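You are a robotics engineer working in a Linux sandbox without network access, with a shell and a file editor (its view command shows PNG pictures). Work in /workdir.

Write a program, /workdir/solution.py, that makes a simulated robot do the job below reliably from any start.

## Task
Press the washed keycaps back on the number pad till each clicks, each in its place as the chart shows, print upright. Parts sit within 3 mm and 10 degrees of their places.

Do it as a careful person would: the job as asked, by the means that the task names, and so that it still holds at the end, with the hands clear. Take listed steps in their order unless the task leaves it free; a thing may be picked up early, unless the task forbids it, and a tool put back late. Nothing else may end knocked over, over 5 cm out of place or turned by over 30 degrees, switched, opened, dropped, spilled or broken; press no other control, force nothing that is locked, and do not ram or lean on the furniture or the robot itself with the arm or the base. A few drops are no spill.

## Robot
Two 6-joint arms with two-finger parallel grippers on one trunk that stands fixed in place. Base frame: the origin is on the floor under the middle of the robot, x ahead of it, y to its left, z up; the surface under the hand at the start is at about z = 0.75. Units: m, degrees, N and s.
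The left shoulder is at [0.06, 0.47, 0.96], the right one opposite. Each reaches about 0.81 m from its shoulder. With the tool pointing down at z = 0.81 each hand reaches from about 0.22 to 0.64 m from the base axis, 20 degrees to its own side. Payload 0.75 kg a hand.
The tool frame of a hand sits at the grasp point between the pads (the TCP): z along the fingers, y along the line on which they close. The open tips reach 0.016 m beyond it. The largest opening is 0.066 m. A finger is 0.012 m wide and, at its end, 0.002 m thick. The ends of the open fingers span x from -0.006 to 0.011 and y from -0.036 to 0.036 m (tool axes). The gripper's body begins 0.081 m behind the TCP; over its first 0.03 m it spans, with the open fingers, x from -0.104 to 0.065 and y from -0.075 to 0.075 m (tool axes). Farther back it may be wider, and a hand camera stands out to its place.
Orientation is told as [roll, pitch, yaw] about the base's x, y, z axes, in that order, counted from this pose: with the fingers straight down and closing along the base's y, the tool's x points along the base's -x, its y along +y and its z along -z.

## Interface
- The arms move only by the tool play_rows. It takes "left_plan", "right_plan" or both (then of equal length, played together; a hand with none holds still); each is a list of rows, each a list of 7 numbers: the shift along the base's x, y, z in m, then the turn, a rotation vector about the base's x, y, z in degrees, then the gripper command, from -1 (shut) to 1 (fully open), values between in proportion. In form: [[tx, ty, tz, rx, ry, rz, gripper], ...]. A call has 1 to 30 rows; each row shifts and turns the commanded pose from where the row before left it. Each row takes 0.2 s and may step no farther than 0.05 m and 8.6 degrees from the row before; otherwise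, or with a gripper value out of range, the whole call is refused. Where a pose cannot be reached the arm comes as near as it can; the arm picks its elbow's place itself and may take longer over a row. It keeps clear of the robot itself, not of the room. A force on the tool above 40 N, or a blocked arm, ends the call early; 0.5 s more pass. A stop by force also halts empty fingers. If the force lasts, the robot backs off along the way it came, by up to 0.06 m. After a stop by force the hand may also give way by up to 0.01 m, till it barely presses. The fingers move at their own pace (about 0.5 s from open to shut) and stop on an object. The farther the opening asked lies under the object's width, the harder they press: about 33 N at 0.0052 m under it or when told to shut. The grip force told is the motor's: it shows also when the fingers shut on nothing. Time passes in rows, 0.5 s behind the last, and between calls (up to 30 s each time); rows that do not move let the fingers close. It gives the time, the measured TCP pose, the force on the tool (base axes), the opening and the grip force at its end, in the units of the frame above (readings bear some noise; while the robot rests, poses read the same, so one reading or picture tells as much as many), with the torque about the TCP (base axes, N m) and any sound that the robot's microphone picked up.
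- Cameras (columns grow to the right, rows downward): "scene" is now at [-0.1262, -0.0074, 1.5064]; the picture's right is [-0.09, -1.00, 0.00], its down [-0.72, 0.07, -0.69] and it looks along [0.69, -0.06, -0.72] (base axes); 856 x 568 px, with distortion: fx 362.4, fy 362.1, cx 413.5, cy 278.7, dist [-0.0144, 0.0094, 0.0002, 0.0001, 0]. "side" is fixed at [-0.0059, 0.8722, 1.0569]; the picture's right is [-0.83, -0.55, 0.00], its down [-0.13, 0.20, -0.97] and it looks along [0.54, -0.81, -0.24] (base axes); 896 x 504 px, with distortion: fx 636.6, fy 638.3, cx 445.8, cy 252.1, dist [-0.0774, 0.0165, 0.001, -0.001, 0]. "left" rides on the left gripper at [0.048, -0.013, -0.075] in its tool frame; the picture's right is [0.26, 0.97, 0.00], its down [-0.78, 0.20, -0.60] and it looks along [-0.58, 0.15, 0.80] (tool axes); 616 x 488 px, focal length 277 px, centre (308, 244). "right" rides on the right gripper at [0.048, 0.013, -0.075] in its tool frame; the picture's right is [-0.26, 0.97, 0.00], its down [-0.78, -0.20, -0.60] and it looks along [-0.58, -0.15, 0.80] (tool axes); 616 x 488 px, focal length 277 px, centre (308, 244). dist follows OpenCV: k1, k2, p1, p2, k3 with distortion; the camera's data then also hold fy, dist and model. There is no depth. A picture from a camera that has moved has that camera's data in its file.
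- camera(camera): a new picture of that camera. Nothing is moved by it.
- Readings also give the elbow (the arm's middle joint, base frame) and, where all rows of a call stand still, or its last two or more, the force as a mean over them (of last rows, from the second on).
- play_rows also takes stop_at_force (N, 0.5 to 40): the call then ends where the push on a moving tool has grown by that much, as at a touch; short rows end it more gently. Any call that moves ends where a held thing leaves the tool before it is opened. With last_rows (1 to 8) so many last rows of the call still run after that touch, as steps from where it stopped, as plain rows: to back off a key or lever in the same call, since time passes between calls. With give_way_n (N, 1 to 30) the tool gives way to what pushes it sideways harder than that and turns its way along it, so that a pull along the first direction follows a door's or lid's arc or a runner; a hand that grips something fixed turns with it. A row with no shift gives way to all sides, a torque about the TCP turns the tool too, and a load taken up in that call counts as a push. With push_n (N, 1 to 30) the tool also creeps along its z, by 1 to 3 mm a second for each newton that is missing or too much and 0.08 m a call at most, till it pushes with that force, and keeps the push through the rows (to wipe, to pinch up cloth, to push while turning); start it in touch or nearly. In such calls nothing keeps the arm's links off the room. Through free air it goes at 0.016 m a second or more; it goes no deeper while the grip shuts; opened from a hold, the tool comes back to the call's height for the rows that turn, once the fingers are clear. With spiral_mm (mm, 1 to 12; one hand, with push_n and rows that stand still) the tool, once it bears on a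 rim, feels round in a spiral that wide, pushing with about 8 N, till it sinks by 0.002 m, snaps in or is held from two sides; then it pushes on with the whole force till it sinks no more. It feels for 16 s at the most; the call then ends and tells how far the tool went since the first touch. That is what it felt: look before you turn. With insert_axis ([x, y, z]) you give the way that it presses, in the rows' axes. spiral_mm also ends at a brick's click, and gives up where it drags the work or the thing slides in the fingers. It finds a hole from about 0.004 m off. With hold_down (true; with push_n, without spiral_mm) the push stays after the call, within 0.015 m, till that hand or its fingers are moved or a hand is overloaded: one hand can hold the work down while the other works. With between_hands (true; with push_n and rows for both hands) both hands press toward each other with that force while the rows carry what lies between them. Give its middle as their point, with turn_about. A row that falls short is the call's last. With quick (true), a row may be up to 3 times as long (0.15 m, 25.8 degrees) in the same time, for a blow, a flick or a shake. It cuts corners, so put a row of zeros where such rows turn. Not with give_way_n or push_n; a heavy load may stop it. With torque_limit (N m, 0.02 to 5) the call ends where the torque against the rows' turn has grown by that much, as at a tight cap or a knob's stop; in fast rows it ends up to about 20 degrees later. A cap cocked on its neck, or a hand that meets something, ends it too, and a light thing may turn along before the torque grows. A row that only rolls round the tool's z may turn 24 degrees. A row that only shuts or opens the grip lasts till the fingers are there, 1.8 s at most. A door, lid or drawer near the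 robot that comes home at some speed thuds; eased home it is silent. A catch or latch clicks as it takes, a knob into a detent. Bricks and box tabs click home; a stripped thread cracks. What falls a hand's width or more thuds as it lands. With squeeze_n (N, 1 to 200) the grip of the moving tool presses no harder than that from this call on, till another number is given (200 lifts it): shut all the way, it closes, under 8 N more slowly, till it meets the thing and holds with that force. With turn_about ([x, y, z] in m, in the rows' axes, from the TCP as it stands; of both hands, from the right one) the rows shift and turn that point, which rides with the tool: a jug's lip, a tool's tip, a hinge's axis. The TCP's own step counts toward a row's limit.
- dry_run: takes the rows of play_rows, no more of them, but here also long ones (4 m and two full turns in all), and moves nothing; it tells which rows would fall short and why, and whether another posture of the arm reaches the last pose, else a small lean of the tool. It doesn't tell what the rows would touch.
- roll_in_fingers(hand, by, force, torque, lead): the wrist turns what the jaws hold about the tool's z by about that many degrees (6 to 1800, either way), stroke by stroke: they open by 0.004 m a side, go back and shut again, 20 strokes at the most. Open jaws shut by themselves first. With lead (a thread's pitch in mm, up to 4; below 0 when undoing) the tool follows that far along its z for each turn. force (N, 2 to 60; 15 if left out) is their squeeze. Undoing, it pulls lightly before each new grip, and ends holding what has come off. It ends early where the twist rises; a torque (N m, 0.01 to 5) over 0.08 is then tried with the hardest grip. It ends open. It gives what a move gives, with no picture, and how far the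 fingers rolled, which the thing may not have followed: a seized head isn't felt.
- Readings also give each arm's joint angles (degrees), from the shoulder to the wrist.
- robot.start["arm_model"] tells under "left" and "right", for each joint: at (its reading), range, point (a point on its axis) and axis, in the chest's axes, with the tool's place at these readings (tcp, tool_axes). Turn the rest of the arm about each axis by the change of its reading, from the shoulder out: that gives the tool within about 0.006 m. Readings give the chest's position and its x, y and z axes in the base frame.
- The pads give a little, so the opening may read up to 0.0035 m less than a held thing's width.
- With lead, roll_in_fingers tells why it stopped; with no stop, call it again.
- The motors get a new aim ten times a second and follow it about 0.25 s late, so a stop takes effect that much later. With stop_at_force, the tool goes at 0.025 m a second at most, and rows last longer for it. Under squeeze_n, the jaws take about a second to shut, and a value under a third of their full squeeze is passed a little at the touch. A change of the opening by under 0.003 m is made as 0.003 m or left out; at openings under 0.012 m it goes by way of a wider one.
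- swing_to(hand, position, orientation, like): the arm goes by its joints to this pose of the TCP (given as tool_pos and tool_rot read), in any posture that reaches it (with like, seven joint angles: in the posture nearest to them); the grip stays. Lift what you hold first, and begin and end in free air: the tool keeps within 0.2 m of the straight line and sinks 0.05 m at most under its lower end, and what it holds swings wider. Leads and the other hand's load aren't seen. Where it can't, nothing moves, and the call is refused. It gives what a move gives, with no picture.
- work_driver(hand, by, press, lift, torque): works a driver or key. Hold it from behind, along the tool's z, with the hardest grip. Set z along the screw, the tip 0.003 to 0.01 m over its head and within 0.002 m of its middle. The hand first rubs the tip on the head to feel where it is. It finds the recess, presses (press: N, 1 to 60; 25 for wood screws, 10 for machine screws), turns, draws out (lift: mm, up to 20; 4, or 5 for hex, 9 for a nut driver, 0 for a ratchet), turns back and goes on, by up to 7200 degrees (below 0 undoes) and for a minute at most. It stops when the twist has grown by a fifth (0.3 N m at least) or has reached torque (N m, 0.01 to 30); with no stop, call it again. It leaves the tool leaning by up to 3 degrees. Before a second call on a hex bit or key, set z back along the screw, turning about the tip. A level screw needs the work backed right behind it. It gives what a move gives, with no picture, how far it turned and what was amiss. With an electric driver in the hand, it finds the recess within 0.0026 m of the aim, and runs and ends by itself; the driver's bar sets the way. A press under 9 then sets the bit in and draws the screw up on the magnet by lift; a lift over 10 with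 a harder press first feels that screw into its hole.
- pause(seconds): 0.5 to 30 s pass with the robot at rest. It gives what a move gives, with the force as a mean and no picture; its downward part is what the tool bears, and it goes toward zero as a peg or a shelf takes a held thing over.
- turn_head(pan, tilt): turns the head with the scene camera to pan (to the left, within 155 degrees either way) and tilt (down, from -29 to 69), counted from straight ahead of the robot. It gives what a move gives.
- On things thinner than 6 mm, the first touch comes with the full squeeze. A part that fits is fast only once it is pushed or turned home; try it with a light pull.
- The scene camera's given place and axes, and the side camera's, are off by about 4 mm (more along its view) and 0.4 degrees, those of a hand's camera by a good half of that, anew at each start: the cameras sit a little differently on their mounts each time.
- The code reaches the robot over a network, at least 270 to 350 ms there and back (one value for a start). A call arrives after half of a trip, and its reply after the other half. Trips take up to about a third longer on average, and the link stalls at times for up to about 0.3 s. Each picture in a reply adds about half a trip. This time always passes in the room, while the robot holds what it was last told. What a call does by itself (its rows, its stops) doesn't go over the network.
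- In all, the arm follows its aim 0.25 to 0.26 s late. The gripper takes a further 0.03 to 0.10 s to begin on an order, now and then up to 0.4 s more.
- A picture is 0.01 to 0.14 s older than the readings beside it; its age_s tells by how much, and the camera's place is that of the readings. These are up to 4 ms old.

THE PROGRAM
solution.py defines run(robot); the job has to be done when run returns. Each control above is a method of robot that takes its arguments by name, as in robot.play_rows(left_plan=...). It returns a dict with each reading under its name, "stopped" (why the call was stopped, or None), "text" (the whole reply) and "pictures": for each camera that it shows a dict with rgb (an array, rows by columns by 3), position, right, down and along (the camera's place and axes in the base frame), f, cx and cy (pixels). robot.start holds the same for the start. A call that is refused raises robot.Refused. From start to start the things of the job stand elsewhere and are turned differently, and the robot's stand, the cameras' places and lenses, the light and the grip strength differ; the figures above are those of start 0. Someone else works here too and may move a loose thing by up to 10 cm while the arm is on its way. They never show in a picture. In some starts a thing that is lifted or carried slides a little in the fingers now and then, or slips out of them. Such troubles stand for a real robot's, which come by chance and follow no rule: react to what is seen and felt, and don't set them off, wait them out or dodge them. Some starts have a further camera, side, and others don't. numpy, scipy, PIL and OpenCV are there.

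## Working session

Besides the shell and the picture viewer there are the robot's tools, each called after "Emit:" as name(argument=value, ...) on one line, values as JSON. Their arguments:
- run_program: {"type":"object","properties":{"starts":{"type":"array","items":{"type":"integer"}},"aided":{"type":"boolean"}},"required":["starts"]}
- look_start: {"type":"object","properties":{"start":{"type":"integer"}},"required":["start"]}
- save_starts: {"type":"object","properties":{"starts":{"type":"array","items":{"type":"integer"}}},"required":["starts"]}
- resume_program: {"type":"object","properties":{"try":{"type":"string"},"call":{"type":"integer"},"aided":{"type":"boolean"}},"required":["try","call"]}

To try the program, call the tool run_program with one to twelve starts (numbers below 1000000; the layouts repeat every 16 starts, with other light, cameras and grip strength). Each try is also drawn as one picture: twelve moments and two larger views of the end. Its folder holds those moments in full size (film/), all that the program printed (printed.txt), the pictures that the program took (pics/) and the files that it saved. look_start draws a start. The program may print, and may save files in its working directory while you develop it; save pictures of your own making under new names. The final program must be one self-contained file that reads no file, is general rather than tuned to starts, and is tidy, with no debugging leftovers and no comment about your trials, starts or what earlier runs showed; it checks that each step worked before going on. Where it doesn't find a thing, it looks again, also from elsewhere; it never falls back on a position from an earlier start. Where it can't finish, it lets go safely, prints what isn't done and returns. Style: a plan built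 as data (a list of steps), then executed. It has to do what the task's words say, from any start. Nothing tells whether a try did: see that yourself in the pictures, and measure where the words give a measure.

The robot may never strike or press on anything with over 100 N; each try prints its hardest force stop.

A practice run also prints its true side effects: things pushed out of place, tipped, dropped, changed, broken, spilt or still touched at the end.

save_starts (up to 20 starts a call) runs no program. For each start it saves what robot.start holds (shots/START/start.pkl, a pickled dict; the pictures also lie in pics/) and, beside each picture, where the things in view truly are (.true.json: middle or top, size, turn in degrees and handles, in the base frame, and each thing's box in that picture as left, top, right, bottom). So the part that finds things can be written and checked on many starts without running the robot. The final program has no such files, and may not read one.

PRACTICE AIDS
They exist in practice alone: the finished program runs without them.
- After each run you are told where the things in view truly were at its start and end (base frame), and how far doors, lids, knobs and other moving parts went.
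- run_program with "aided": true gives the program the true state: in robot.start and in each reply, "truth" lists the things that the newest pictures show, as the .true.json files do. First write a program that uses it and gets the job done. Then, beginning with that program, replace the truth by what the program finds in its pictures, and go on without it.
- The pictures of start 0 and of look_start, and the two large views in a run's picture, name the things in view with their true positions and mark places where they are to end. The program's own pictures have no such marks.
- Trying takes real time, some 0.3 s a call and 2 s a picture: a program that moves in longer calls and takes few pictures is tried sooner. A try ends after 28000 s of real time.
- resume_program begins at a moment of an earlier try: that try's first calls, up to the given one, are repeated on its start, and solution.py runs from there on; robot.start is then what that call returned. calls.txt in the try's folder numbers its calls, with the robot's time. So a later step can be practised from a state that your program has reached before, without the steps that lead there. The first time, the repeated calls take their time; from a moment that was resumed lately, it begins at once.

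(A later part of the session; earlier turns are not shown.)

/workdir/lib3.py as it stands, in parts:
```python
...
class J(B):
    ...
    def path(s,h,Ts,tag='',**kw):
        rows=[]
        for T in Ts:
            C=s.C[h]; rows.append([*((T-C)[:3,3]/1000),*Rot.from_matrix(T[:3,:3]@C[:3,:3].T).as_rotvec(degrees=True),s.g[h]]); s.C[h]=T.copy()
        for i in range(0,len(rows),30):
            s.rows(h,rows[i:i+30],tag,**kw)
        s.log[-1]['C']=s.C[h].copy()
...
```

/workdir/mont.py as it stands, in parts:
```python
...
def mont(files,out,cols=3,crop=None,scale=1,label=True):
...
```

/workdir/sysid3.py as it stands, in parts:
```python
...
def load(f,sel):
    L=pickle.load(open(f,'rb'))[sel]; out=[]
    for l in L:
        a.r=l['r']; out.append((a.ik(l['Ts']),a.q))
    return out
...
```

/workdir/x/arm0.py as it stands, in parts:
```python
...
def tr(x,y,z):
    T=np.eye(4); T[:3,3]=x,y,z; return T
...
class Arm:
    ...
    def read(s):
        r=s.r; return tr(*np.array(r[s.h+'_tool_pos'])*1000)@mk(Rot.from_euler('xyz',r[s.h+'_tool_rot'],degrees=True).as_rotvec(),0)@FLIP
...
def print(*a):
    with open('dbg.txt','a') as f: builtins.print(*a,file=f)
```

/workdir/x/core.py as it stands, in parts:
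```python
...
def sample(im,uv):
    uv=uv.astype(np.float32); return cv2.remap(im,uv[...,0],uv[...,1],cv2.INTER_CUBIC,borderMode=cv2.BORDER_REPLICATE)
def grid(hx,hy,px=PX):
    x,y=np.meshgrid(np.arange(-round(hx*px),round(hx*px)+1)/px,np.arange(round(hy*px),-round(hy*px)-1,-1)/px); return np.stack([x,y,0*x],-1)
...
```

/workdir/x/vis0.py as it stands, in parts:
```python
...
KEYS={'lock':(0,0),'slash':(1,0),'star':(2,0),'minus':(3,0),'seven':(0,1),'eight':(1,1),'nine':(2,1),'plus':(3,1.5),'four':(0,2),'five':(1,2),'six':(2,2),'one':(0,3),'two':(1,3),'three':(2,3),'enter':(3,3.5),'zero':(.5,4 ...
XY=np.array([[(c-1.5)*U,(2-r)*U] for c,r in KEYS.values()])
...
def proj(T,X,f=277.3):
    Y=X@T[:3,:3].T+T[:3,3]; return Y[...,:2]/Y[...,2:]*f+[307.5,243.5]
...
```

View /workdir/v/a.png

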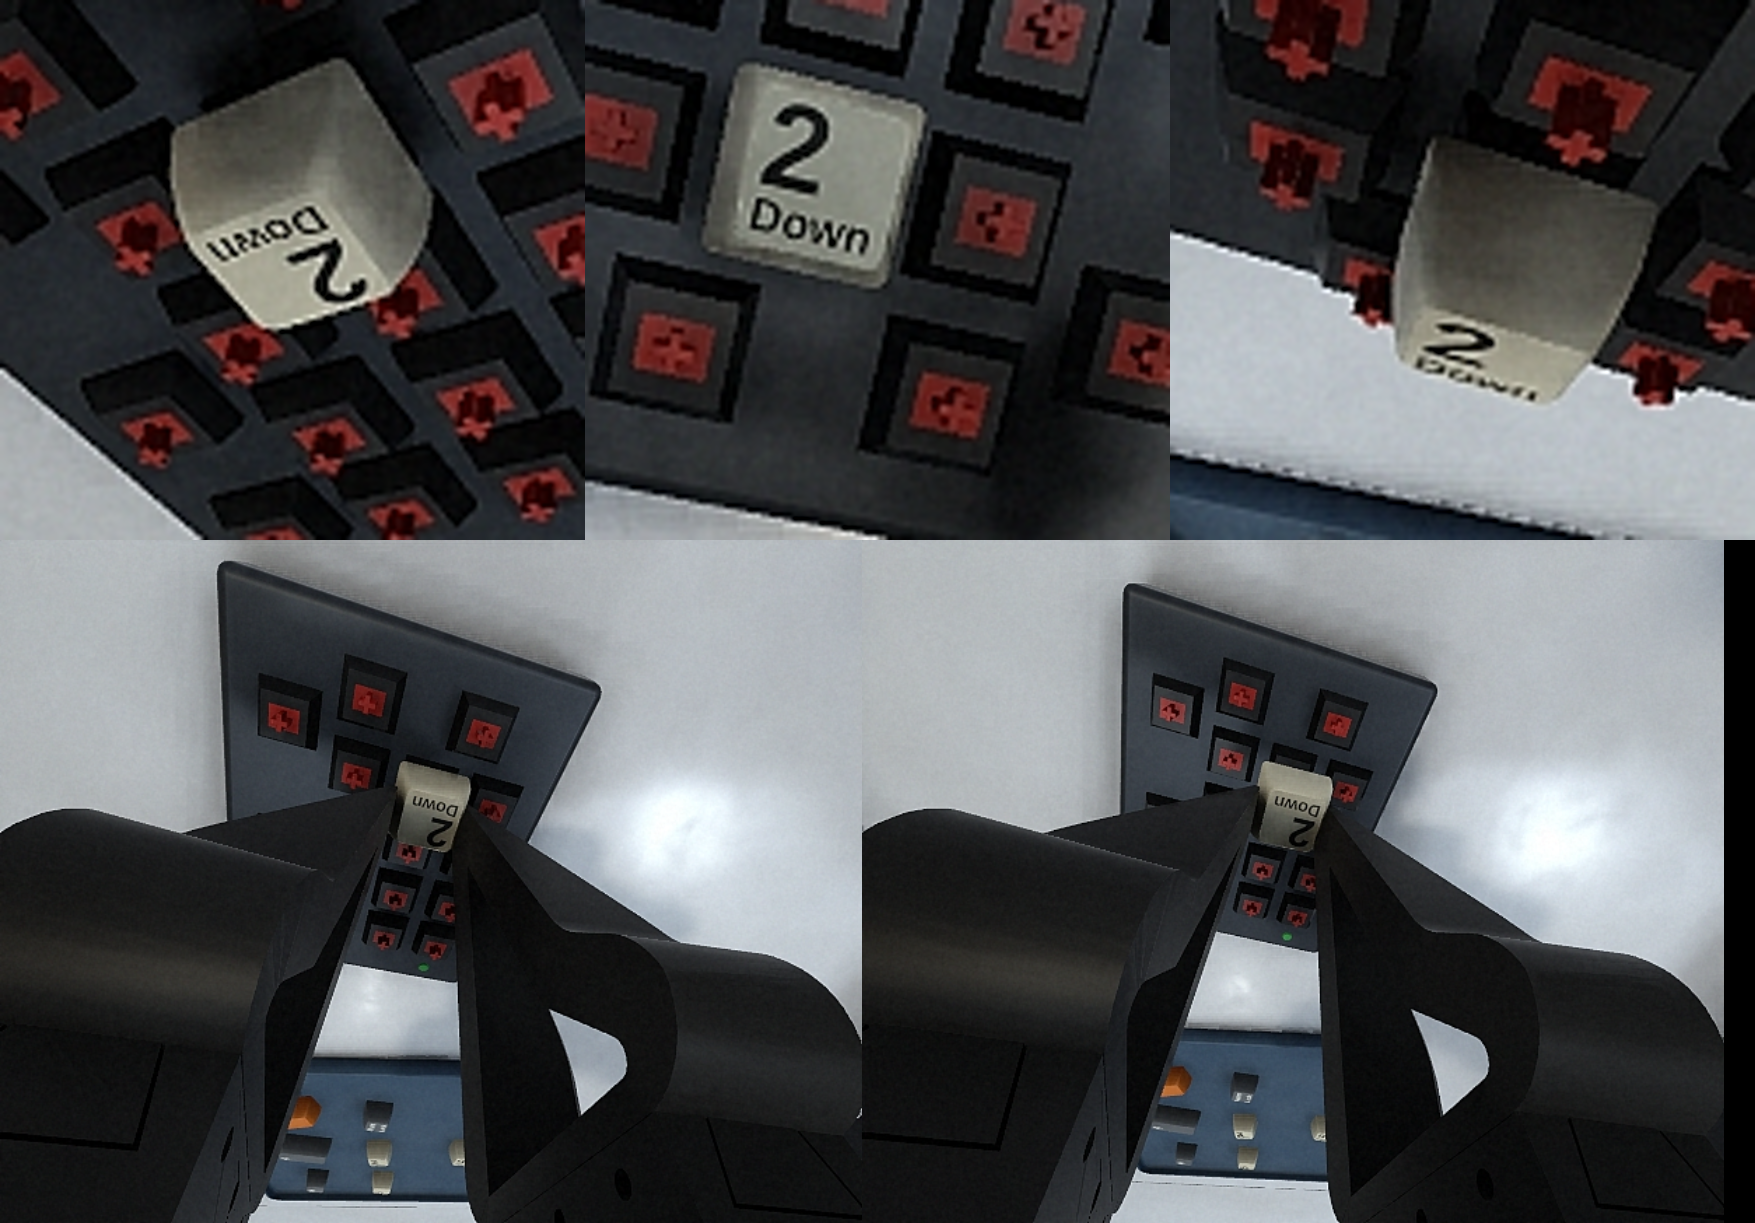

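```bash
cd /workdir; ls; ls x runs; cat x/arm0.py; cat x/vis0.py
```

```text
an4.py
body.py
cal1.py
cal2.py
cap0.py
capviews.pkl
capviews2.pkl
dev.py
fing.py
geo0.py
kin0.py
lib0.py
lib1.py
lib2.py
lib3.py
mont.py
montage.py
padviews.pkl
pics
plt.py
rect.py
runs
shots
solution.py
start0
stiff.py
sweep.py
sweep2.py
sysid.py
sysid2.py
sysid3.py
v
x
runs:
002_start0
003_start0
004_start16
005_start0
006_start0
007_start0
008_start0
009_start0
010_start0
011_start0
012_start0
013_start0
014_start0
015_start0
016_start0
017_start0
018_start0

x:
arm0.py
core.py
exp.py
pre.py
pre2.py
vis0.py
import numpy as np, cv2, pickle, builtins
from scipy.spatial.transform import Rotation as Rot
from scipy.optimize import least_squares
from scipy.ndimage import map_coordinates, gaussian_filter
np.set_printoptions(suppress=True,linewidth=200,precision=2)
inv=np.linalg.inv; rad=np.radians; deg=np.degrees
def turn(axis,a):
    a=np.asarray(a,float); T=np.zeros(a.shape+(4,4)); i,j=(axis+1)%3,(axis+2)%3
    T[...,axis,axis]=T[...,3,3]=1; T[...,i,i]=T[...,j,j]=np.cos(a); T[...,j,i]=np.sin(a); T[...,i,j]=-np.sin(a); return T
def rx(a): return turn(0,rad(a))
def ry(a): return turn(1,rad(a))
def rz(a): return turn(2,rad(a))
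def tr(x,y,z):
    T=np.eye(4); T[:3,3]=x,y,z; return T
def mk(w,t):
    T=np.eye(4); T[:3,:3]=Rot.from_rotvec(w).as_matrix(); T[:3,3]=t; return T
def rv(R): return Rot.from_matrix(R[:3,:3]).as_rotvec(degrees=True)
FLIP=ry(180)
KP=np.array([43,265,227,10.4,37,10.4])
class Arm:
    def __init__(s,robot,h,start=None):
        start=start or robot.start
        s.robot=robot; s.h=h; m=start['arm_model'][h]; P=np.array(m['point'])*1000; s.sign=np.array([1.,1,1,1,1,1]); s.sign[[0,3,5]]=m['axis'][0][2]
        s.S=P[1]+np.array(start['chest position'])*1000; u=P[3]-P[1]; s.upper=np.array([59.55,0,300.]); s.fore=300.; s.hand=199.7
        s.r=robot.start if robot else start; s.g=1.; s.C=None; s.log=[]
        s.cen=rad([0,-1,-.65,0,.05,0]); s.half=rad([.18,.85,.45,.2,.2,.2])
    def frames(s,q):
        a=tr(*s.S)@turn(2,q[...,0]); b=a@turn(1,q[...,1]); c=b@tr(*s.upper)@turn(1,q[...,2]); d=c@tr(0,0,s.fore)@turn(2,q[...,3]); e=d@turn(1,q[...,4])
        return a,b,c,d,e,e@turn(2,q[...,5])@tr(0,0,s.hand)
    def fk(s,q): return s.frames(q)[5]
    def jac(s,q):
        F=s.frames(q); A=np.array([f[:3,k] for f,k in zip(F,(2,1,1,2,1,2))]); P=np.array([f[:3,3] for f in F])
        return np.vstack([np.cross(A,P[5]-P).T,A.T])
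    def ik(s,T):
        w=T[...,:3,3]-s.hand*T[...,:3,2]-s.S; L=np.linalg.norm(s.upper); bend=np.arctan2(s.upper[0],s.upper[2])
        a=np.arctan2(w[...,1],w[...,0]); r=np.hypot(w[...,0],w[...,1]); D=np.hypot(r,w[...,2])
        with np.errstate(invalid='ignore'): e=np.arccos((D*D-L*L-s.fore**2)/(2*L*s.fore))
        q2=np.arctan2(r,w[...,2])-np.arctan2(s.fore*np.sin(e),L+s.fore*np.cos(e))-bend; q3=e+bend
        W=turn(1,-q2-q3)@turn(2,-a)@T
        return np.stack([a,q2,q3,np.arctan2(W[...,1,2],W[...,0,2]),np.arccos(np.clip(W[...,2,2],-1,1)),np.arctan2(W[...,2,1],-W[...,2,0])],-1)
    def read(s):
        r=s.r; return tr(*np.array(r[s.h+'_tool_pos'])*1000)@mk(Rot.from_euler('xyz',r[s.h+'_tool_rot'],degrees=True).as_rotvec(),0)@FLIP
    @property
    def q(s):
        q=rad(np.delete(s.r[s.h+'_joint angles'],2))*s.sign; J=s.jac(q)[:3]*rad(.03); e=np.array(s.r[s.h+'_tool_pos'])*1000-s.fk(q)[:3,3]
        return q+rad(.03)*J.T@np.linalg.solve(J@J.T+.15**2*np.eye(3),e)
    @property
    def T(s): return s.fk(s.q)
    @property
    def F(s): return np.array(s.r[s.h+'_contact_force'])
    def swing(s,T):
        s.r=s.robot.swing_to(hand=s.h,position=list(T[:3,3]/1000),orientation=list(Rot.from_matrix((T@FLIP)[:3,:3]).as_euler('xyz',degrees=True))); s.C=T.copy()
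    def play(s,Ts,tag='',**kw):
        rows=[]; q0=s.q
        for T in Ts:
            rows.append([*((T-s.C)[:3,3]/1000),*rv(T@inv(s.C)),s.g]); s.C=T.copy()
        for i in range(0,len(rows),30): s.r=s.robot.play_rows(**{s.h+'_plan':[[float(x) for x in r] for r in rows[i:i+30]]},**kw)
        s.log.append(dict(kind='move',h=s.h,q0=q0,Ts=np.array(Ts),kw=kw,tag=tag,r={k:v for k,v in s.r.items() if k!='pictures'}))
    def move(s,T,tag='',learn=True,rest=1,step=15,**kw):
        q=s.q; qt=s.ik(T); d=qt-q; sg=np.clip(d/rad(.04),-1,1); lead=s.cen+sg*s.half
        n=int(max(2,np.ceil(np.linalg.norm((T-s.T)[:3,3])/step),np.ceil(deg(np.abs(d)).sum()/7)))
        s.play([s.fk(q+d*min(1,(i+1)/n)+lead) for i in range(n+rest)],tag,**kw)
        q1=s.q; mv=(np.abs(q1-q)>rad(.15))&(np.abs(sg)==1)&(np.abs(d)<rad(10))
        if learn: s.cen+=0.5*mv*(qt-q1)
        if tag: print(tag,'err',(s.T-T)[:3,3],'dq',deg(d),'eq',deg(q1-qt),'F',s.F,s.note())
    def note(s):
        return (s.r['stopped'] or '')+' '.join(l for l in s.r['text'].split('\n') if not l.startswith(('time','left_','right_','chest','head','left joints','right joints')))
    def grip(s,mm,**kw):
        s.g=float(np.clip(mm/33-1,-1,1)); s.play([s.C],**kw); print('opening',s.r[s.h+'_opening'],s.r[s.h+'_grip_force'],s.note())
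    def snap(s,tag=''):
        r=s.robot.camera(camera=s.h); s.log.append(dict(kind='pic',c=s.h,tag=tag,pic=r['pictures'][s.h],truth=r.get('truth'),r={k:v for k,v in s.r.items() if k!='pictures'})); return r['pictures'][s.h]
    def truth(s,name):
        return [(t['centre'],t['yaw'],t['tilt']) for t in s.r.get('truth',[]) if t['name'].startswith(name)]
def print(*a):
    with open('dbg.txt','a') as f: builtins.print(*a,file=f)
U=19.05
KEYS={'lock':(0,0),'slash':(1,0),'star':(2,0),'minus':(3,0),'seven':(0,1),'eight':(1,1),'nine':(2,1),'plus':(3,1.5),'four':(0,2),'five':(1,2),'six':(2,2),'one':(0,3),'two':(1,3),'three':(2,3),'enter':(3,3.5),'zero':(.5,4),'dot':(2,4)}
XY=np.array([[(c-1.5)*U,(2-r)*U] for c,r in KEYS.values()])
def camT(p):
    R=np.array([p['right'],p['down'],p['along']]).T
    u,s,v=np.linalg.svd(R); T=np.eye(4); T[:3,:3]=u@v; T[:3,3]=np.array(p['position'])*1000; return T
def mk(w,t):
    T=np.eye(4); T[:3,:3]=Rot.from_rotvec(w).as_matrix(); T[:3,3]=t; return T
def proj(T,X,f=277.3):
    Y=X@T[:3,:3].T+T[:3,3]; return Y[...,:2]/Y[...,2:]*f+[307.5,243.5]
def redblobs(rgb):
    a=cv2.GaussianBlur(rgb.astype(np.float32),(0,0),0.7)
    m=((a[...,0]-(a[...,1]+a[...,2])/2)/(a.sum(2)+30)>0.12)&(a[...,1]<a[...,2]*1.5+8)
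    n,l,st,c=cv2.connectedComponentsWithStats(m.astype(np.uint8))
    return c[1:][st[1:,4]>25],st[1:,4][st[1:,4]>25]
def padpose(p,Tw):
    T=np.linalg.inv(camT(p))@Tw
    c,ar=redblobs(p['rgb']); X=np.c_[XY,np.ones(17)*1.0]
    uv=proj(T,X); best=None
    for i in range(17):
        for j in range(len(c)):
            d=c[j]-uv[i]
            if np.hypot(*d)>60: continue
            D=np.linalg.norm(uv[:,None]+d-c[None],axis=2).min(1); s=np.minimum(D,12).sum()
            if best is None or s<best[0]: best=(s,d)
    uv=uv+best[1]
    for th in [12,6,2.5]:
        D=np.linalg.norm(uv[:,None]-c[None],axis=2); j=D.argmin(1); ok=D.min(1)<th
        r=least_squares(lambda x:(proj(T@mk(x[:3],x[3:]),X[ok])-c[j[ok]]).ravel(),np.zeros(6),loss='soft_l1',f_scale=0.5)
        T=T@mk(r.x[:3],r.x[3:]); uv=proj(T,X)
    return T,ok.sum(),np.sqrt(np.mean(r.fun**2))
def ring(hx,hy,r,n=3):
    a=np.linspace(0,np.pi/2,n); o=[]
    for k,(sx,sy) in enumerate([(1,1),(-1,1),(-1,-1),(1,-1)]): o+= [[sx*(hx-r)+r*np.cos(t+k*np.pi/2),sy*(hy-r)+r*np.sin(t+k*np.pi/2)] for t in a]
    return np.array(o)
def verts(p,ex=(0,0)):
    a,H,rb,rt=p[:4]
    return np.vstack([np.c_[ring(9.025+ex[0],9.025+ex[1],rb),np.full(12,-H)],np.c_[ring(a+ex[0],a+ex[1],rt),np.zeros(12)],np.c_[ring(p[5]+ex[0],p[5]+ex[1],rb),np.full(12,p[4]-H)]])
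def silh(T,V):
    uv=proj(T,V); h=cv2.convexHull(uv.astype(np.float32),returnPoints=False).ravel(); o=[]
    for i,j in zip(h,np.roll(h,-1)):
        L=np.linalg.norm(uv[i]-uv[j]); n=int(L/2.5)
        o+=[(i,j,(k+.5)/n) for k in range(n)]
    o=np.array(o); i,j,t=o[:,0].astype(int),o[:,1].astype(int),o[:,2:]
    d=uv[j]-uv[i]; n=np.c_[d[:,1],-d[:,0]]/np.linalg.norm(d,axis=1)[:,None]; P=uv[i]*(1-t)+uv[j]*t; n*=np.sign(((P-uv.mean(0))*n).sum(1))[:,None]
    return i,j,t,P,n
def search(g,P,n,rng):
    s=np.arange(-rng,rng+.01,0.25); Q=P[:,None]+s[None,:,None]*n[:,None]
    pr=map_coordinates(g,[Q[...,1],Q[...,0]],order=1,mode='nearest'); d=-gaussian_filter(pr,(0,2),order=(0,1),mode='nearest')
    i=np.clip(d.argmax(1),1,len(s)-2); r=np.arange(len(i)); a,b,c=d[r,i-1],d[r,i],d[r,i+1]
    return P+(s[i]+0.25*np.clip((a-c)/(2*(a-2*b+c)-1e-9),-1,1))[:,None]*n
def warm(rgb): a=rgb.astype(np.float32); return a[...,0]-0.6*a[...,2]
def fitcap(rgb,T0,p,sig=(1,1,30,30,30,30),ex=(0,0),rngs=(12,8,4,2,2)):
    g=warm(rgb); V=verts(p,ex); x=np.zeros(6)
    for rng in rngs:
        i,j,t,P,n=silh(T0@mk(x[:3]/57.3,x[3:]),V); m=search(g,P,n,rng); X=V[i]*(1-t)+V[j]*t
        r=least_squares(lambda x:np.r_[((proj(T0@mk(x[:3]/57.3,x[3:]),X)-m)*n).sum(1),x/sig*0.5],x,loss='cauchy',f_scale=max(.3,rng/5)); x=r.x
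    return T0@mk(x[:3]/57.3,x[3:]),np.median(np.abs(r.fun)),(i,j,t,m,n)
def findcap(rgb,T0):
    g=cv2.GaussianBlur(warm(rgb),(0,0),1.5); n,l,st,c=cv2.connectedComponentsWithStats((g>8).astype(np.uint8))
    u=proj(T0,np.array([[0,0,-5.]]))[0]; d=np.linalg.norm(c-u,axis=1)+1000*((st[:,4]<200)|(st[:,4]>9000)); k=d.argmin()
    T=T0.copy(); T[:2,3]+=(c[k]-u)/277.3*T0[2,3]; return T
def mkT(p,R):
    T=np.eye(4);T[:3,:3]=R;T[:3,3]=p;return T
FS=np.array([[[9.314,3.455,12],[14.194,13.688,-12]],[[8.5,.253,15.395],[2,.064,14.99]],[[-2.673,.547,11],[-20.795,5.487,-40]]])
def nominal(h):
    s=1 if h=='left' else -1
    return mkT([47.7,-12.7*s,-75.45],Rot.from_matrix([[.256*s,-.7757,-.5768],[.9667,.2055*s,.1525*s],[0,-.5967,.8025]]).as_matrix())
def mount(rgb,h,op=66.):
    g=rgb.astype(np.float32).mean(2); X=[];D=[];I=[]
    for sg in(1,-1):
        for (a,b),n in zip(FS,(14,6,14)):
            t=np.linspace(.08,.92,n)[:,None]; X.append((a+(b-a)*t)*[1,sg,1]+[0,sg*op/2,0]); D.append(np.tile((b-a)*[1,sg,1],(n,1))); I.append(np.tile([3,sg*(op/2+5),-2],(n,1)))
    X,D,I=map(np.vstack,(X,D,I)); x=np.zeros(6); M=lambda x:mk([0,0,0],x[3:])@nominal(h)@mk(x[:3]/57.3,[0,0,0])
    for rng in(22,12,6,3,2):
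        T=inv(M(x)); uv=proj(T,X); d=proj(T,X+D*1e-3)-uv; n=np.c_[d[:,1],-d[:,0]]/np.linalg.norm(d,axis=1)[:,None]; n*=np.sign(((uv-proj(T,I))*n).sum(1))[:,None]
        m=search(-np.log(g+15) if rng>3 else -g,uv,n,rng)
        r=least_squares(lambda x:np.r_[((proj(inv(M(x)),X)-m)*n).sum(1),x/[.15,.15,.15,2,2,2]*.3],x,loss='cauchy',f_scale=max(.3,rng/6)); x=r.x
    print('mount',h,x,np.median(np.abs(r.fun)).round(2)); return M(x)
CP=(6.9,11.5,1.2,1.2,5,8.9)
```

```bash
cd /workdir; cat x/core.py; cat cal2.py; cat x/exp.py; cat mont.py; cat plt.py
```

```text
PX=4
class View:
    def __init__(s,rgb,pose):
        s.rgb=rgb.astype(np.float32); s.pose=pose; s.to_cam=inv(pose); s.grey=s.rgb.mean(2); s.red=s.rgb[...,0]-s.rgb[...,1:].mean(2)
    def project(s,T,X):
        M=s.to_cam@T; Y=X@M[:3,:3].T+M[:3,3]; return Y[...,:2]/Y[...,2:]*277.3+[307.5,243.5]
def sample(im,uv):
    uv=uv.astype(np.float32); return cv2.remap(im,uv[...,0],uv[...,1],cv2.INTER_CUBIC,borderMode=cv2.BORDER_REPLICATE)
def grid(hx,hy,px=PX):
    x,y=np.meshgrid(np.arange(-round(hx*px),round(hx*px)+1)/px,np.arange(round(hy*px),-round(hy*px)-1,-1)/px); return np.stack([x,y,0*x],-1)
def ncc(im,t,m,floor=2.):
    m=m.astype(np.float32); n=m.sum(); t=((t-(t*m).sum()/n)*m).astype(np.float32); im=im-im.mean(); c=lambda a,b:cv2.matchTemplate(a,b,cv2.TM_CCORR)
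    return c(im,t)/np.sqrt((np.maximum(c(im*im,m)-c(im,m)**2/n,0)+floor**2*n)*((t*t).sum()+1e-6))
def vertex(a,b,c): return np.clip((a-c)/(2*(a-2*b+c)-1e-9),-1,1)
def peak(sc):
    i,j=np.unravel_index(sc[1:-1,1:-1].argmax(),np.subtract(sc.shape,2)); p=sc[i:i+3,j:j+3]
    g=np.array([p[1,2]-p[1,0],p[2,1]-p[0,1]])/2; xy=(p[2,2]+p[0,0]-p[0,2]-p[2,0])/4; H=np.array([[p[1,0]-2*p[1,1]+p[1,2],xy],[xy,p[0,1]-2*p[1,1]+p[2,1]]])
    d=np.clip(-np.linalg.solve(H-1e-6*np.eye(2),g),-1,1)
    return p[1,1],np.array([j+1+d[0]-(sc.shape[1]-1)/2,(sc.shape[0]-1)/2-i-1-d[1],0])
def stem_look(ray,P=(3.6,2.8,3.5,2.05,.6,.35)):
    G=grid(5.5,5.5,2*PX); x,y=G[...,0],G[...,1]
    def cross(h):
        a,b=abs(x+h*ray[0]),abs(y+h*ray[1]); return (np.maximum(a,b)<P[3])&(np.minimum(a,b)<P[4])
    look=(np.clip((P[0]-abs(x))*8+.5,0,1)*np.clip((P[1]-abs(y))*8+.5,0,1)).astype(np.float32)
    look[np.any([cross(h) for h in np.linspace(0,P[2],10)],0)]=P[5]; look[cross(P[2])]=1
    return cv2.GaussianBlur(look,(0,0),2.5)[::2,::2]
def edges(im,uv,n,reach):
    s=np.arange(-reach-1.5,reach+1.6,.25); t=n[:,::-1]*[1,-1]
    prof=sum(sample(im,uv[:,None]+s[:,None]*n[:,None]+k*t[:,None]) for k in(-1,0,1))/3
    d=gaussian_filter(prof.reshape(len(uv),len(s),-1),(0,2,0),order=(0,1,0),mode='nearest')*4; g=np.linalg.norm(d,axis=2)
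    i=(g*np.exp(-.5*(s/(1.5*reach))**2))[:,5:-5].argmax(1)+5; r=np.arange(len(i))
    for _ in range(3): i=np.clip(i+(g[r,i+1]>g[r,i])-(g[r,i-1]>g[r,i]),4,len(s)-5)
    return uv+(s[i]+.25*vertex(g[r,i-1],g[r,i],g[r,i+1]))[:,None]*n,g[r,i],d[r,i].mean(1)
import sys; sys.path.insert(0,'x')
exec(open('x/arm0.py').read()); exec(open('x/vis0.py').read()); exec(open('x/core.py').read()); import builtins; print=builtins.print
V=pickle.load(open('capviews.pkl','rb')); K=list(KEYS); out=[]
capX=verts(CP)+[*XY[K.index('two')],12.2]
for tag,rgb,T,Tt in V:
    v=View(rgb,np.eye(4))
    for it in range(3):
        m=np.ones(rgb.shape[:2],np.float32); cv2.fillConvexPoly(m,cv2.convexHull(v.project(T,capX).astype(np.int32)),0); m=cv2.erode(m,np.ones((5,5)))
        X=[];uv=[];sc=[]
        for k,xy in zip(K,XY):
            P=T@tr(*xy,.9); c=inv(P)[:3,3]; t=stem_look(c/c[2]); mk_=sample(m,v.project(P,grid(5.5,5.5)))>.9
            if mk_.mean()<.97: continue
            s,d=peak(ncc(sample(v.red,v.project(P,grid(7,7))),t,mk_))
            if s>.8: X.append([*xy,.9]); uv.append(v.project(P,d)); sc.append(s)
        X=np.array(X); r=least_squares(lambda x:(v.project(T@mk(x[:3],x[3:]),X)-uv).ravel(),np.zeros(6),loss='soft_l1',f_scale=.2); T=T@mk(r.x[:3],r.x[3:])
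        if it==0: d0=r.x
    print(tag,len(X),np.round(np.median(sc),3),np.sqrt(np.mean(r.fun**2)).round(3),d0[3:],deg(d0[:3]))
    out.append((tag,rgb,T,Tt))
pickle.dump(out,open('capviews2.pkl','wb'))
# cap shape
p=np.array([6.9,11.5,1.2,1.2,5,9.025,9.025,12.2,0,0,0]); seat=XY[K.index('two')]
def VV(p): return np.vstack([np.c_[ring(p[6],p[6],p[2],4),np.full(16,-p[1])],np.c_[ring(p[0],p[0],p[3],4),np.zeros(16)],np.c_[ring(p[5],p[5],p[2],4),np.full(16,p[4]-p[1])]])+[seat[0]+p[8],seat[1]+p[9],p[7]]
for reach in(4,2,1.5,1.5):
    obs=[]
    for tag,rgb,T,_ in out:
        i,j,t,P,n=silh(T,VV(p)); m,g,sg=edges(rgb.astype(np.float32),P,n,reach); ok=g>8; obs.append((T,i[ok],j[ok],t[ok],m[ok],n[ok]))
    def f(p):
        W=VV(p); return np.concatenate([((proj(T,W[i]*(1-t)+W[j]*t)-m)*n).sum(1)+p[10] for T,i,j,t,m,n in obs])
    r=least_squares(f,p,loss='cauchy',f_scale=.3); p=r.x; print(p,np.median(np.abs(r.fun)).round(3))
print(np.sqrt(np.diag(inv(r.jac.T@r.jac)))*.2)
ims=[sample(rgb,proj(T@tr(*seat,p[7]),grid(10,10,10))) for tag,rgb,T,_ in out]
from mont import mont; mont([i[...,::-1] for i in ims]+[np.mean(ims,0).astype(np.uint8)[...,::-1]],'v/a.png',8)
def T_of(r,name):
    t=[t for t in r['truth'] if t['name'].startswith(name)][0]; return tr(*np.array(t['centre'])*1000)@rz(t['yaw'])
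def press(b,F,q=None,rows=4,name='two',**kw):
    q=b.q if q is None else q; Jm=b.jac(q); Jm[:3]/=1000; off=b.cen-Jm[2]*F/np.array([43,265,227,10.4,80,10.4]); off[1]+=b.half[1]
    b.play([b.fk(q+off)]*rows,**kw); print('press',F,'dp',(b.T-b.fk(q))[:3,3],'F',b.F,b.r[b.h+'_opening'],b.truth(name),b.note())
def seepad(b,M,pad,tag='pad'):
    p=b.snap(tag); cam=b.T@M; Tp,n,rms=padpose(dict(rgb=p['rgb'],position=cam[:3,3]/1000,right=cam[:3,0],down=cam[:3,1],along=cam[:3,2]),pad); pad=cam@Tp
    print('   pad',n,round(rms,2),pad[:3,3],rv(pad)); return pad
import sys,cv2,numpy as np
def mont(files,out,cols=3,crop=None,scale=1,label=True):
    ims=[]
    for f in files:
        im=cv2.imread(f) if isinstance(f,str) else f
        if crop: im=im[crop[1]:crop[3],crop[0]:crop[2]]
        if scale!=1: im=cv2.resize(im,None,fx=scale,fy=scale,interpolation=cv2.INTER_CUBIC if scale>1 else cv2.INTER_AREA)
        im=im.copy()
        if label and isinstance(f,str): cv2.putText(im,f.split('/')[-1][:-4],(3,12),0,0.45,(0,255,255),1)
        ims.append(im)
    h=max(i.shape[0] for i in ims); w=max(i.shape[1] for i in ims)
    rows=(len(ims)+cols-1)//cols
    M=np.zeros((rows*h,cols*w,3),np.uint8)
    for k,i in enumerate(ims): M[k//cols*h:k//cols*h+i.shape[0],k%cols*w:k%cols*w+i.shape[1]]=i
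    cv2.imwrite(out,M)
if __name__=='__main__':
    import argparse
    a=argparse.ArgumentParser(); a.add_argument('f',nargs='+'); a.add_argument('-o',default='v/a.png'); a.add_argument('-c',type=int,default=3); a.add_argument('-s',type=float,default=1); a.add_argument('-k',type=int,nargs=4)
    a=a.parse_args(); mont(a.f,a.o,a.c,a.k,a.s)
import numpy as np,cv2
COL=[(200,60,0),(0,0,220),(0,150,0),(160,0,160),(0,140,200),(90,90,90),(200,160,0)]
def panel(series,title='',w=400,h=300,xl=None,yl=None,line=False):
    im=np.full((h,w,3),255,np.uint8)
    X=np.concatenate([np.ravel(s[0]) for s in series]);Y=np.concatenate([np.ravel(s[1]) for s in series])
    xl=xl or (X.min(),X.max()+1e-9); yl=yl or (Y.min(),Y.max()+1e-9)
    fx=lambda x:(35+(np.asarray(x)-xl[0])/(xl[1]-xl[0])*(w-45)); fy=lambda y:(h-20-(np.asarray(y)-yl[0])/(yl[1]-yl[0])*(h-38))
    def ticks(a,b):
        s=10**np.floor(np.log10((b-a)/3)); s*=[m for m in(1,2,5,10) if (b-a)/s/m<8][0]; return np.arange(np.ceil(a/s)*s,b,s)
    for t in ticks(*xl): x=int(fx(t)); cv2.line(im,(x,18),(x,h-20),(225,)*3); cv2.putText(im,'%g'%round(t,6),(x-8,h-5),0,.35,(0,0,0))
    for t in ticks(*yl): y=int(fy(t)); cv2.line(im,(35,y),(w-10,y),(225,)*3); cv2.putText(im,'%g'%round(t,6),(1,y+3),0,.35,(0,0,0))
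    for k,s in enumerate(series):
        P=np.c_[fx(np.ravel(s[0])),fy(np.ravel(s[1]))].clip(-1e4,1e4).astype(np.int32)
        if line: cv2.polylines(im,[P],False,COL[k%7],1,cv2.LINE_AA)
        for p in P: cv2.circle(im,tuple(map(int,p)),1 if line else 2,COL[k%7],-1)
    cv2.putText(im,title,(40,13),0,.45,(0,0,0)); return im
def save(ps,cols=3,out='v/a.png'):
    ps=list(ps)+[np.full_like(ps[0],255)]*(-len(ps)%cols)
    cv2.imwrite(out,np.vstack([np.hstack(ps[i:i+cols]) for i in range(0,len(ps),cols)]))
```

```bash
cd /workdir; sed -i 's|uv.append(v.project(P,d))|uv.append(v.project(P,d/PX))|' cal2.py; OMP_NUM_THREADS=1 python3 cal2.py
```

```text
0 0 13 0.975 0.055 [ 0.08  0.01 -0.03] [-0.2   0.11 -0.03]
0 25 14 0.958 0.061 [ 0.15  0.01 -0.39] [-0.16  0.41  0.01]
45 -25 15 0.985 0.045 [ 0.01 -0.01  0.14] [-0.23  0.08 -0.01]
45 0 15 0.962 0.106 [ 0.04 -0.02 -0.04] [-0.29  0.18  0.  ]
45 25 12 0.946 0.053 [ 0.19  0.12 -0.65] [-0.32 -0.03  0.03]
90 -25 16 0.983 0.077 [-0.   -0.03  0.13] [-0.23  0.27 -0.02]
90 0 15 0.964 0.05 [ 0.    0.02 -0.08] [-0.39  0.03 -0.03]
90 25 15 0.951 0.048 [-0.02  0.19 -0.74] [-0.38 -0.18 -0.02]
135 -25 13 0.986 0.05 [-0.01 -0.    0.08] [-0.06  0.05 -0.01]
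135 0 13 0.977 0.061 [-0.04 -0.03  0.13] [-0.47  0.1   0.02]
180 -25 13 0.985 0.142 [-0.04 -0.02 -0.03] [-0.12 -0.22  0.04]
180 0 13 0.988 0.062 [-0.09 -0.    0.11] [-0.16  0.09  0.02]
180 25 14 0.953 0.132 [-0.14  0.   -0.16] [-0.17 -0.45  0.05]
-45 0 15 0.978 0.054 [ 0.05 -0.02  0.01] [-0.08  0.   -0.05]
-45 25 14 0.962 0.071 [ 0.08 -0.06 -0.19] [0.26 0.49 0.01]
-90 -25 16 0.986 0.037 [ 0.02  0.02 -0.01] [-0.32 -0.16 -0.02]
-90 0 14 0.987 0.056 [ 0.01 -0.03  0.08] [0.23 0.04 0.01]
-90 25 12 0.974 0.063 [ 0.05 -0.11 -0.24] [ 0.54 -0.07  0.06]
-135 -25 15 0.986 0.027 [-0.   -0.02  0.07] [ 0.09 -0.64 -0.02]
-135 0 14 0.989 0.048 [-0.04 -0.04  0.06] [-0.04  0.35 -0.  ]
-135 25 11 0.969 0.074 [-0.18 -0.13 -0.22] [ 0.51 -0.26 -0.03]
[ 7.09 11.7   1.09  1.35  5.07  8.76  8.99 12.52  0.01  0.02  0.19] 0.106
[ 7.08 11.62  1.04  1.47  5.64  8.6   8.94 12.44 -0.    0.    0.32] 0.076
[ 7.06 11.6   1.01  1.54  5.78  8.55  8.91 12.43 -0.    0.    0.38] 0.077
[ 7.06 11.61  1.    1.55  5.81  8.55  8.91 12.43 -0.    0.    0.38] 0.077
[0.06 0.06 0.08 0.11 0.09 0.08 0.07 0.05 0.   0.   0.18]
```

View /workdir/v/a.png

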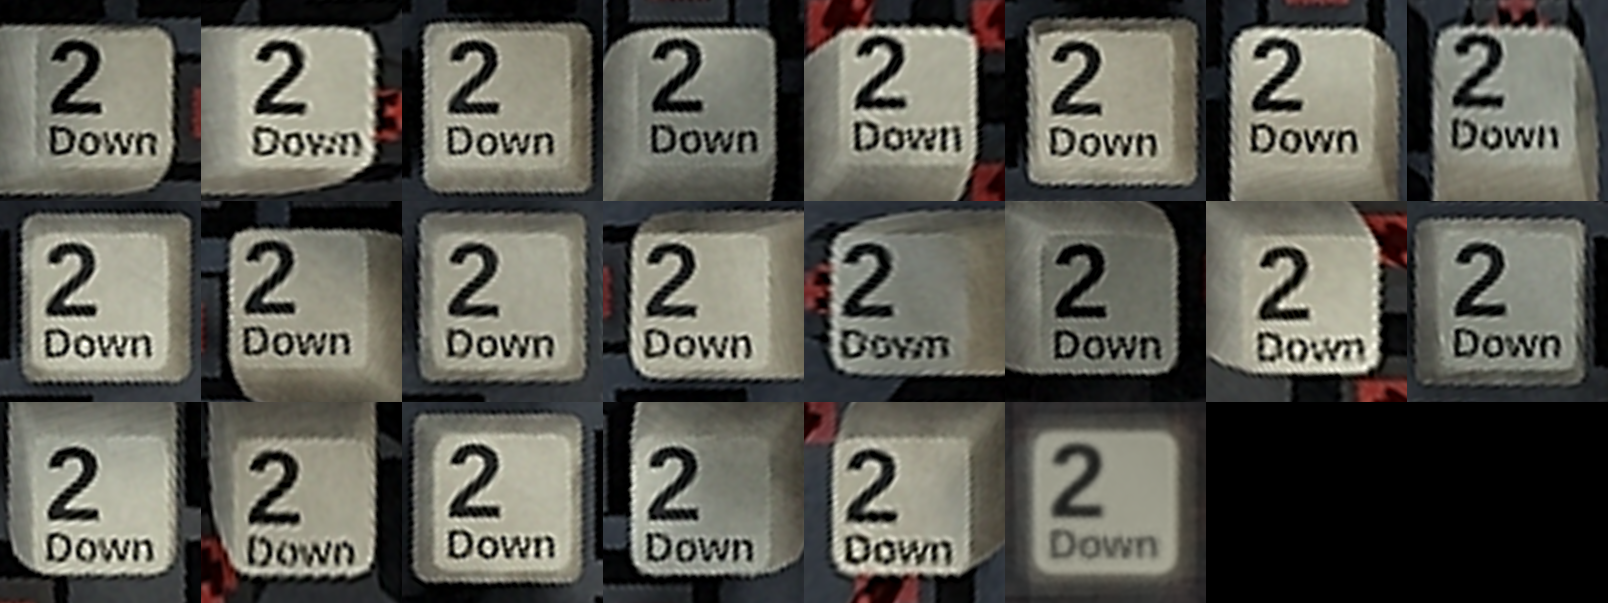

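```bash
cd /workdir; python3 mont.py start0/pics/000_scene.png start0/pics/000_right.png start0/pics/000_left.png start0/pics/000_side.png -c 2 -o v/b.png; ls runs/018_start0/pics | head -30; ls runs/003_start0/pics | wc -l
```

```text
060_left.json
060_left.png
066_left.json
066_left.png
071_left.json
071_left.png
076_left.json
076_left.png
079_left.json
079_left.png
081_left.json
081_left.png
084_left.json
084_left.png
089_left.json
089_left.png
092_left.json
092_left.png
094_left.json
094_left.png
100_left.json
100_left.png
105_left.json
105_left.png
111_left.json
111_left.png
116_left.json
116_left.png
121_left.json
121_left.png
90
```

```bash
cd /workdir; cat > cal3.py <<'E'
import sys; sys.path.insert(0,'x')
exec(open('x/arm0.py').read()); exec(open('x/vis0.py').read()); exec(open('x/core.py').read()); import builtins; print=builtins.print
out=pickle.load(open('capviews2.pkl','rb')); K=list(KEYS); seat=XY[K.index('two')]
G=grid(7.5,7.5,8)
st=[]
zs=np.arange(10.8,12.8,.1)
for z in zs:
    ims=[]
    for tag,rgb,T,_ in out:
        g=sample(rgb.astype(np.float32).mean(2),proj(T@tr(*seat,z),G)); ims.append(g/np.percentile(g,70))
    ims=np.array(ims); ims-=gaussian_filter(ims,(0,8,8)); st.append(ims.var(0))
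st=np.array(st); st=gaussian_filter(st,(0,5,5))
print(zs[st.argmin(0)][12:-8:8,12:-8:8])
ims=[sample(rgb,proj(T@tr(*seat,11.8),grid(10,10,10))) for tag,rgb,T,_ in out]
from mont import mont; mont([cv2.resize(np.mean(ims,0).astype(np.uint8)[...,::-1],None,fx=2,fy=2)]+[cv2.resize(ims[i][...,::-1],None,fx=2,fy=2) for i in (2,10)],'v/a.png',8)
E
OMP_NUM_THREADS=1 python3 cal3.py
```

```text
[[12.2 12.7 12.7 12.7 12.7 12.7 12.7 12.4 11.8 10.8 10.8 10.8 10.8]
 [12.7 12.7 12.7 12.7 12.7 12.7 12.7 12.7 12.6 12.6 12.5 12.4 10.8]
 [12.7 12.7 12.7 12.7 12.7 12.7 12.7 12.7 12.7 12.7 12.7 12.5 10.8]
 [12.7 12.7 12.7 12.7 12.7 12.7 12.7 12.7 12.7 12.7 12.5 12.5 10.8]
 [12.3 12.7 12.7 12.7 12.7 12.7 12.7 12.7 12.7 12.4 12.4 12.5 10.8]
 [12.7 12.7 12.7 12.7 12.7 12.7 12.7 12.7 12.7 12.7 12.6 12.5 10.8]
 [12.7 12.7 12.7 12.7 12.7 12.7 12.7 12.7 12.7 12.7 12.7 12.5 11.2]
 [12.7 12.7 12.7 12.7 12.7 12.7 12.7 12.7 12.7 12.7 12.7 12.6 11.9]
 [12.7 12.7 12.7 12.7 12.7 12.7 12.7 12.7 12.7 12.7 12.7 12.7 12.3]
 [12.7 12.7 12.7 12.7 12.7 12.7 12.7 12.7 12.7 12.7 12.7 12.7 12.7]
 [12.7 12.7 12.7 12.7 12.7 12.7 12.7 10.8 10.8 10.8 10.8 10.8 12.7]
 [12.7 12.7 12.7 12.7 12.7 12.7 12.7 12.7 12.7 12.7 12.7 12.7 12.7]
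 [12.7 12.7 12.7 12.7 12.7 12.7 12.7 12.7 12.7 12.7 12.7 12.7 12.7]]
```

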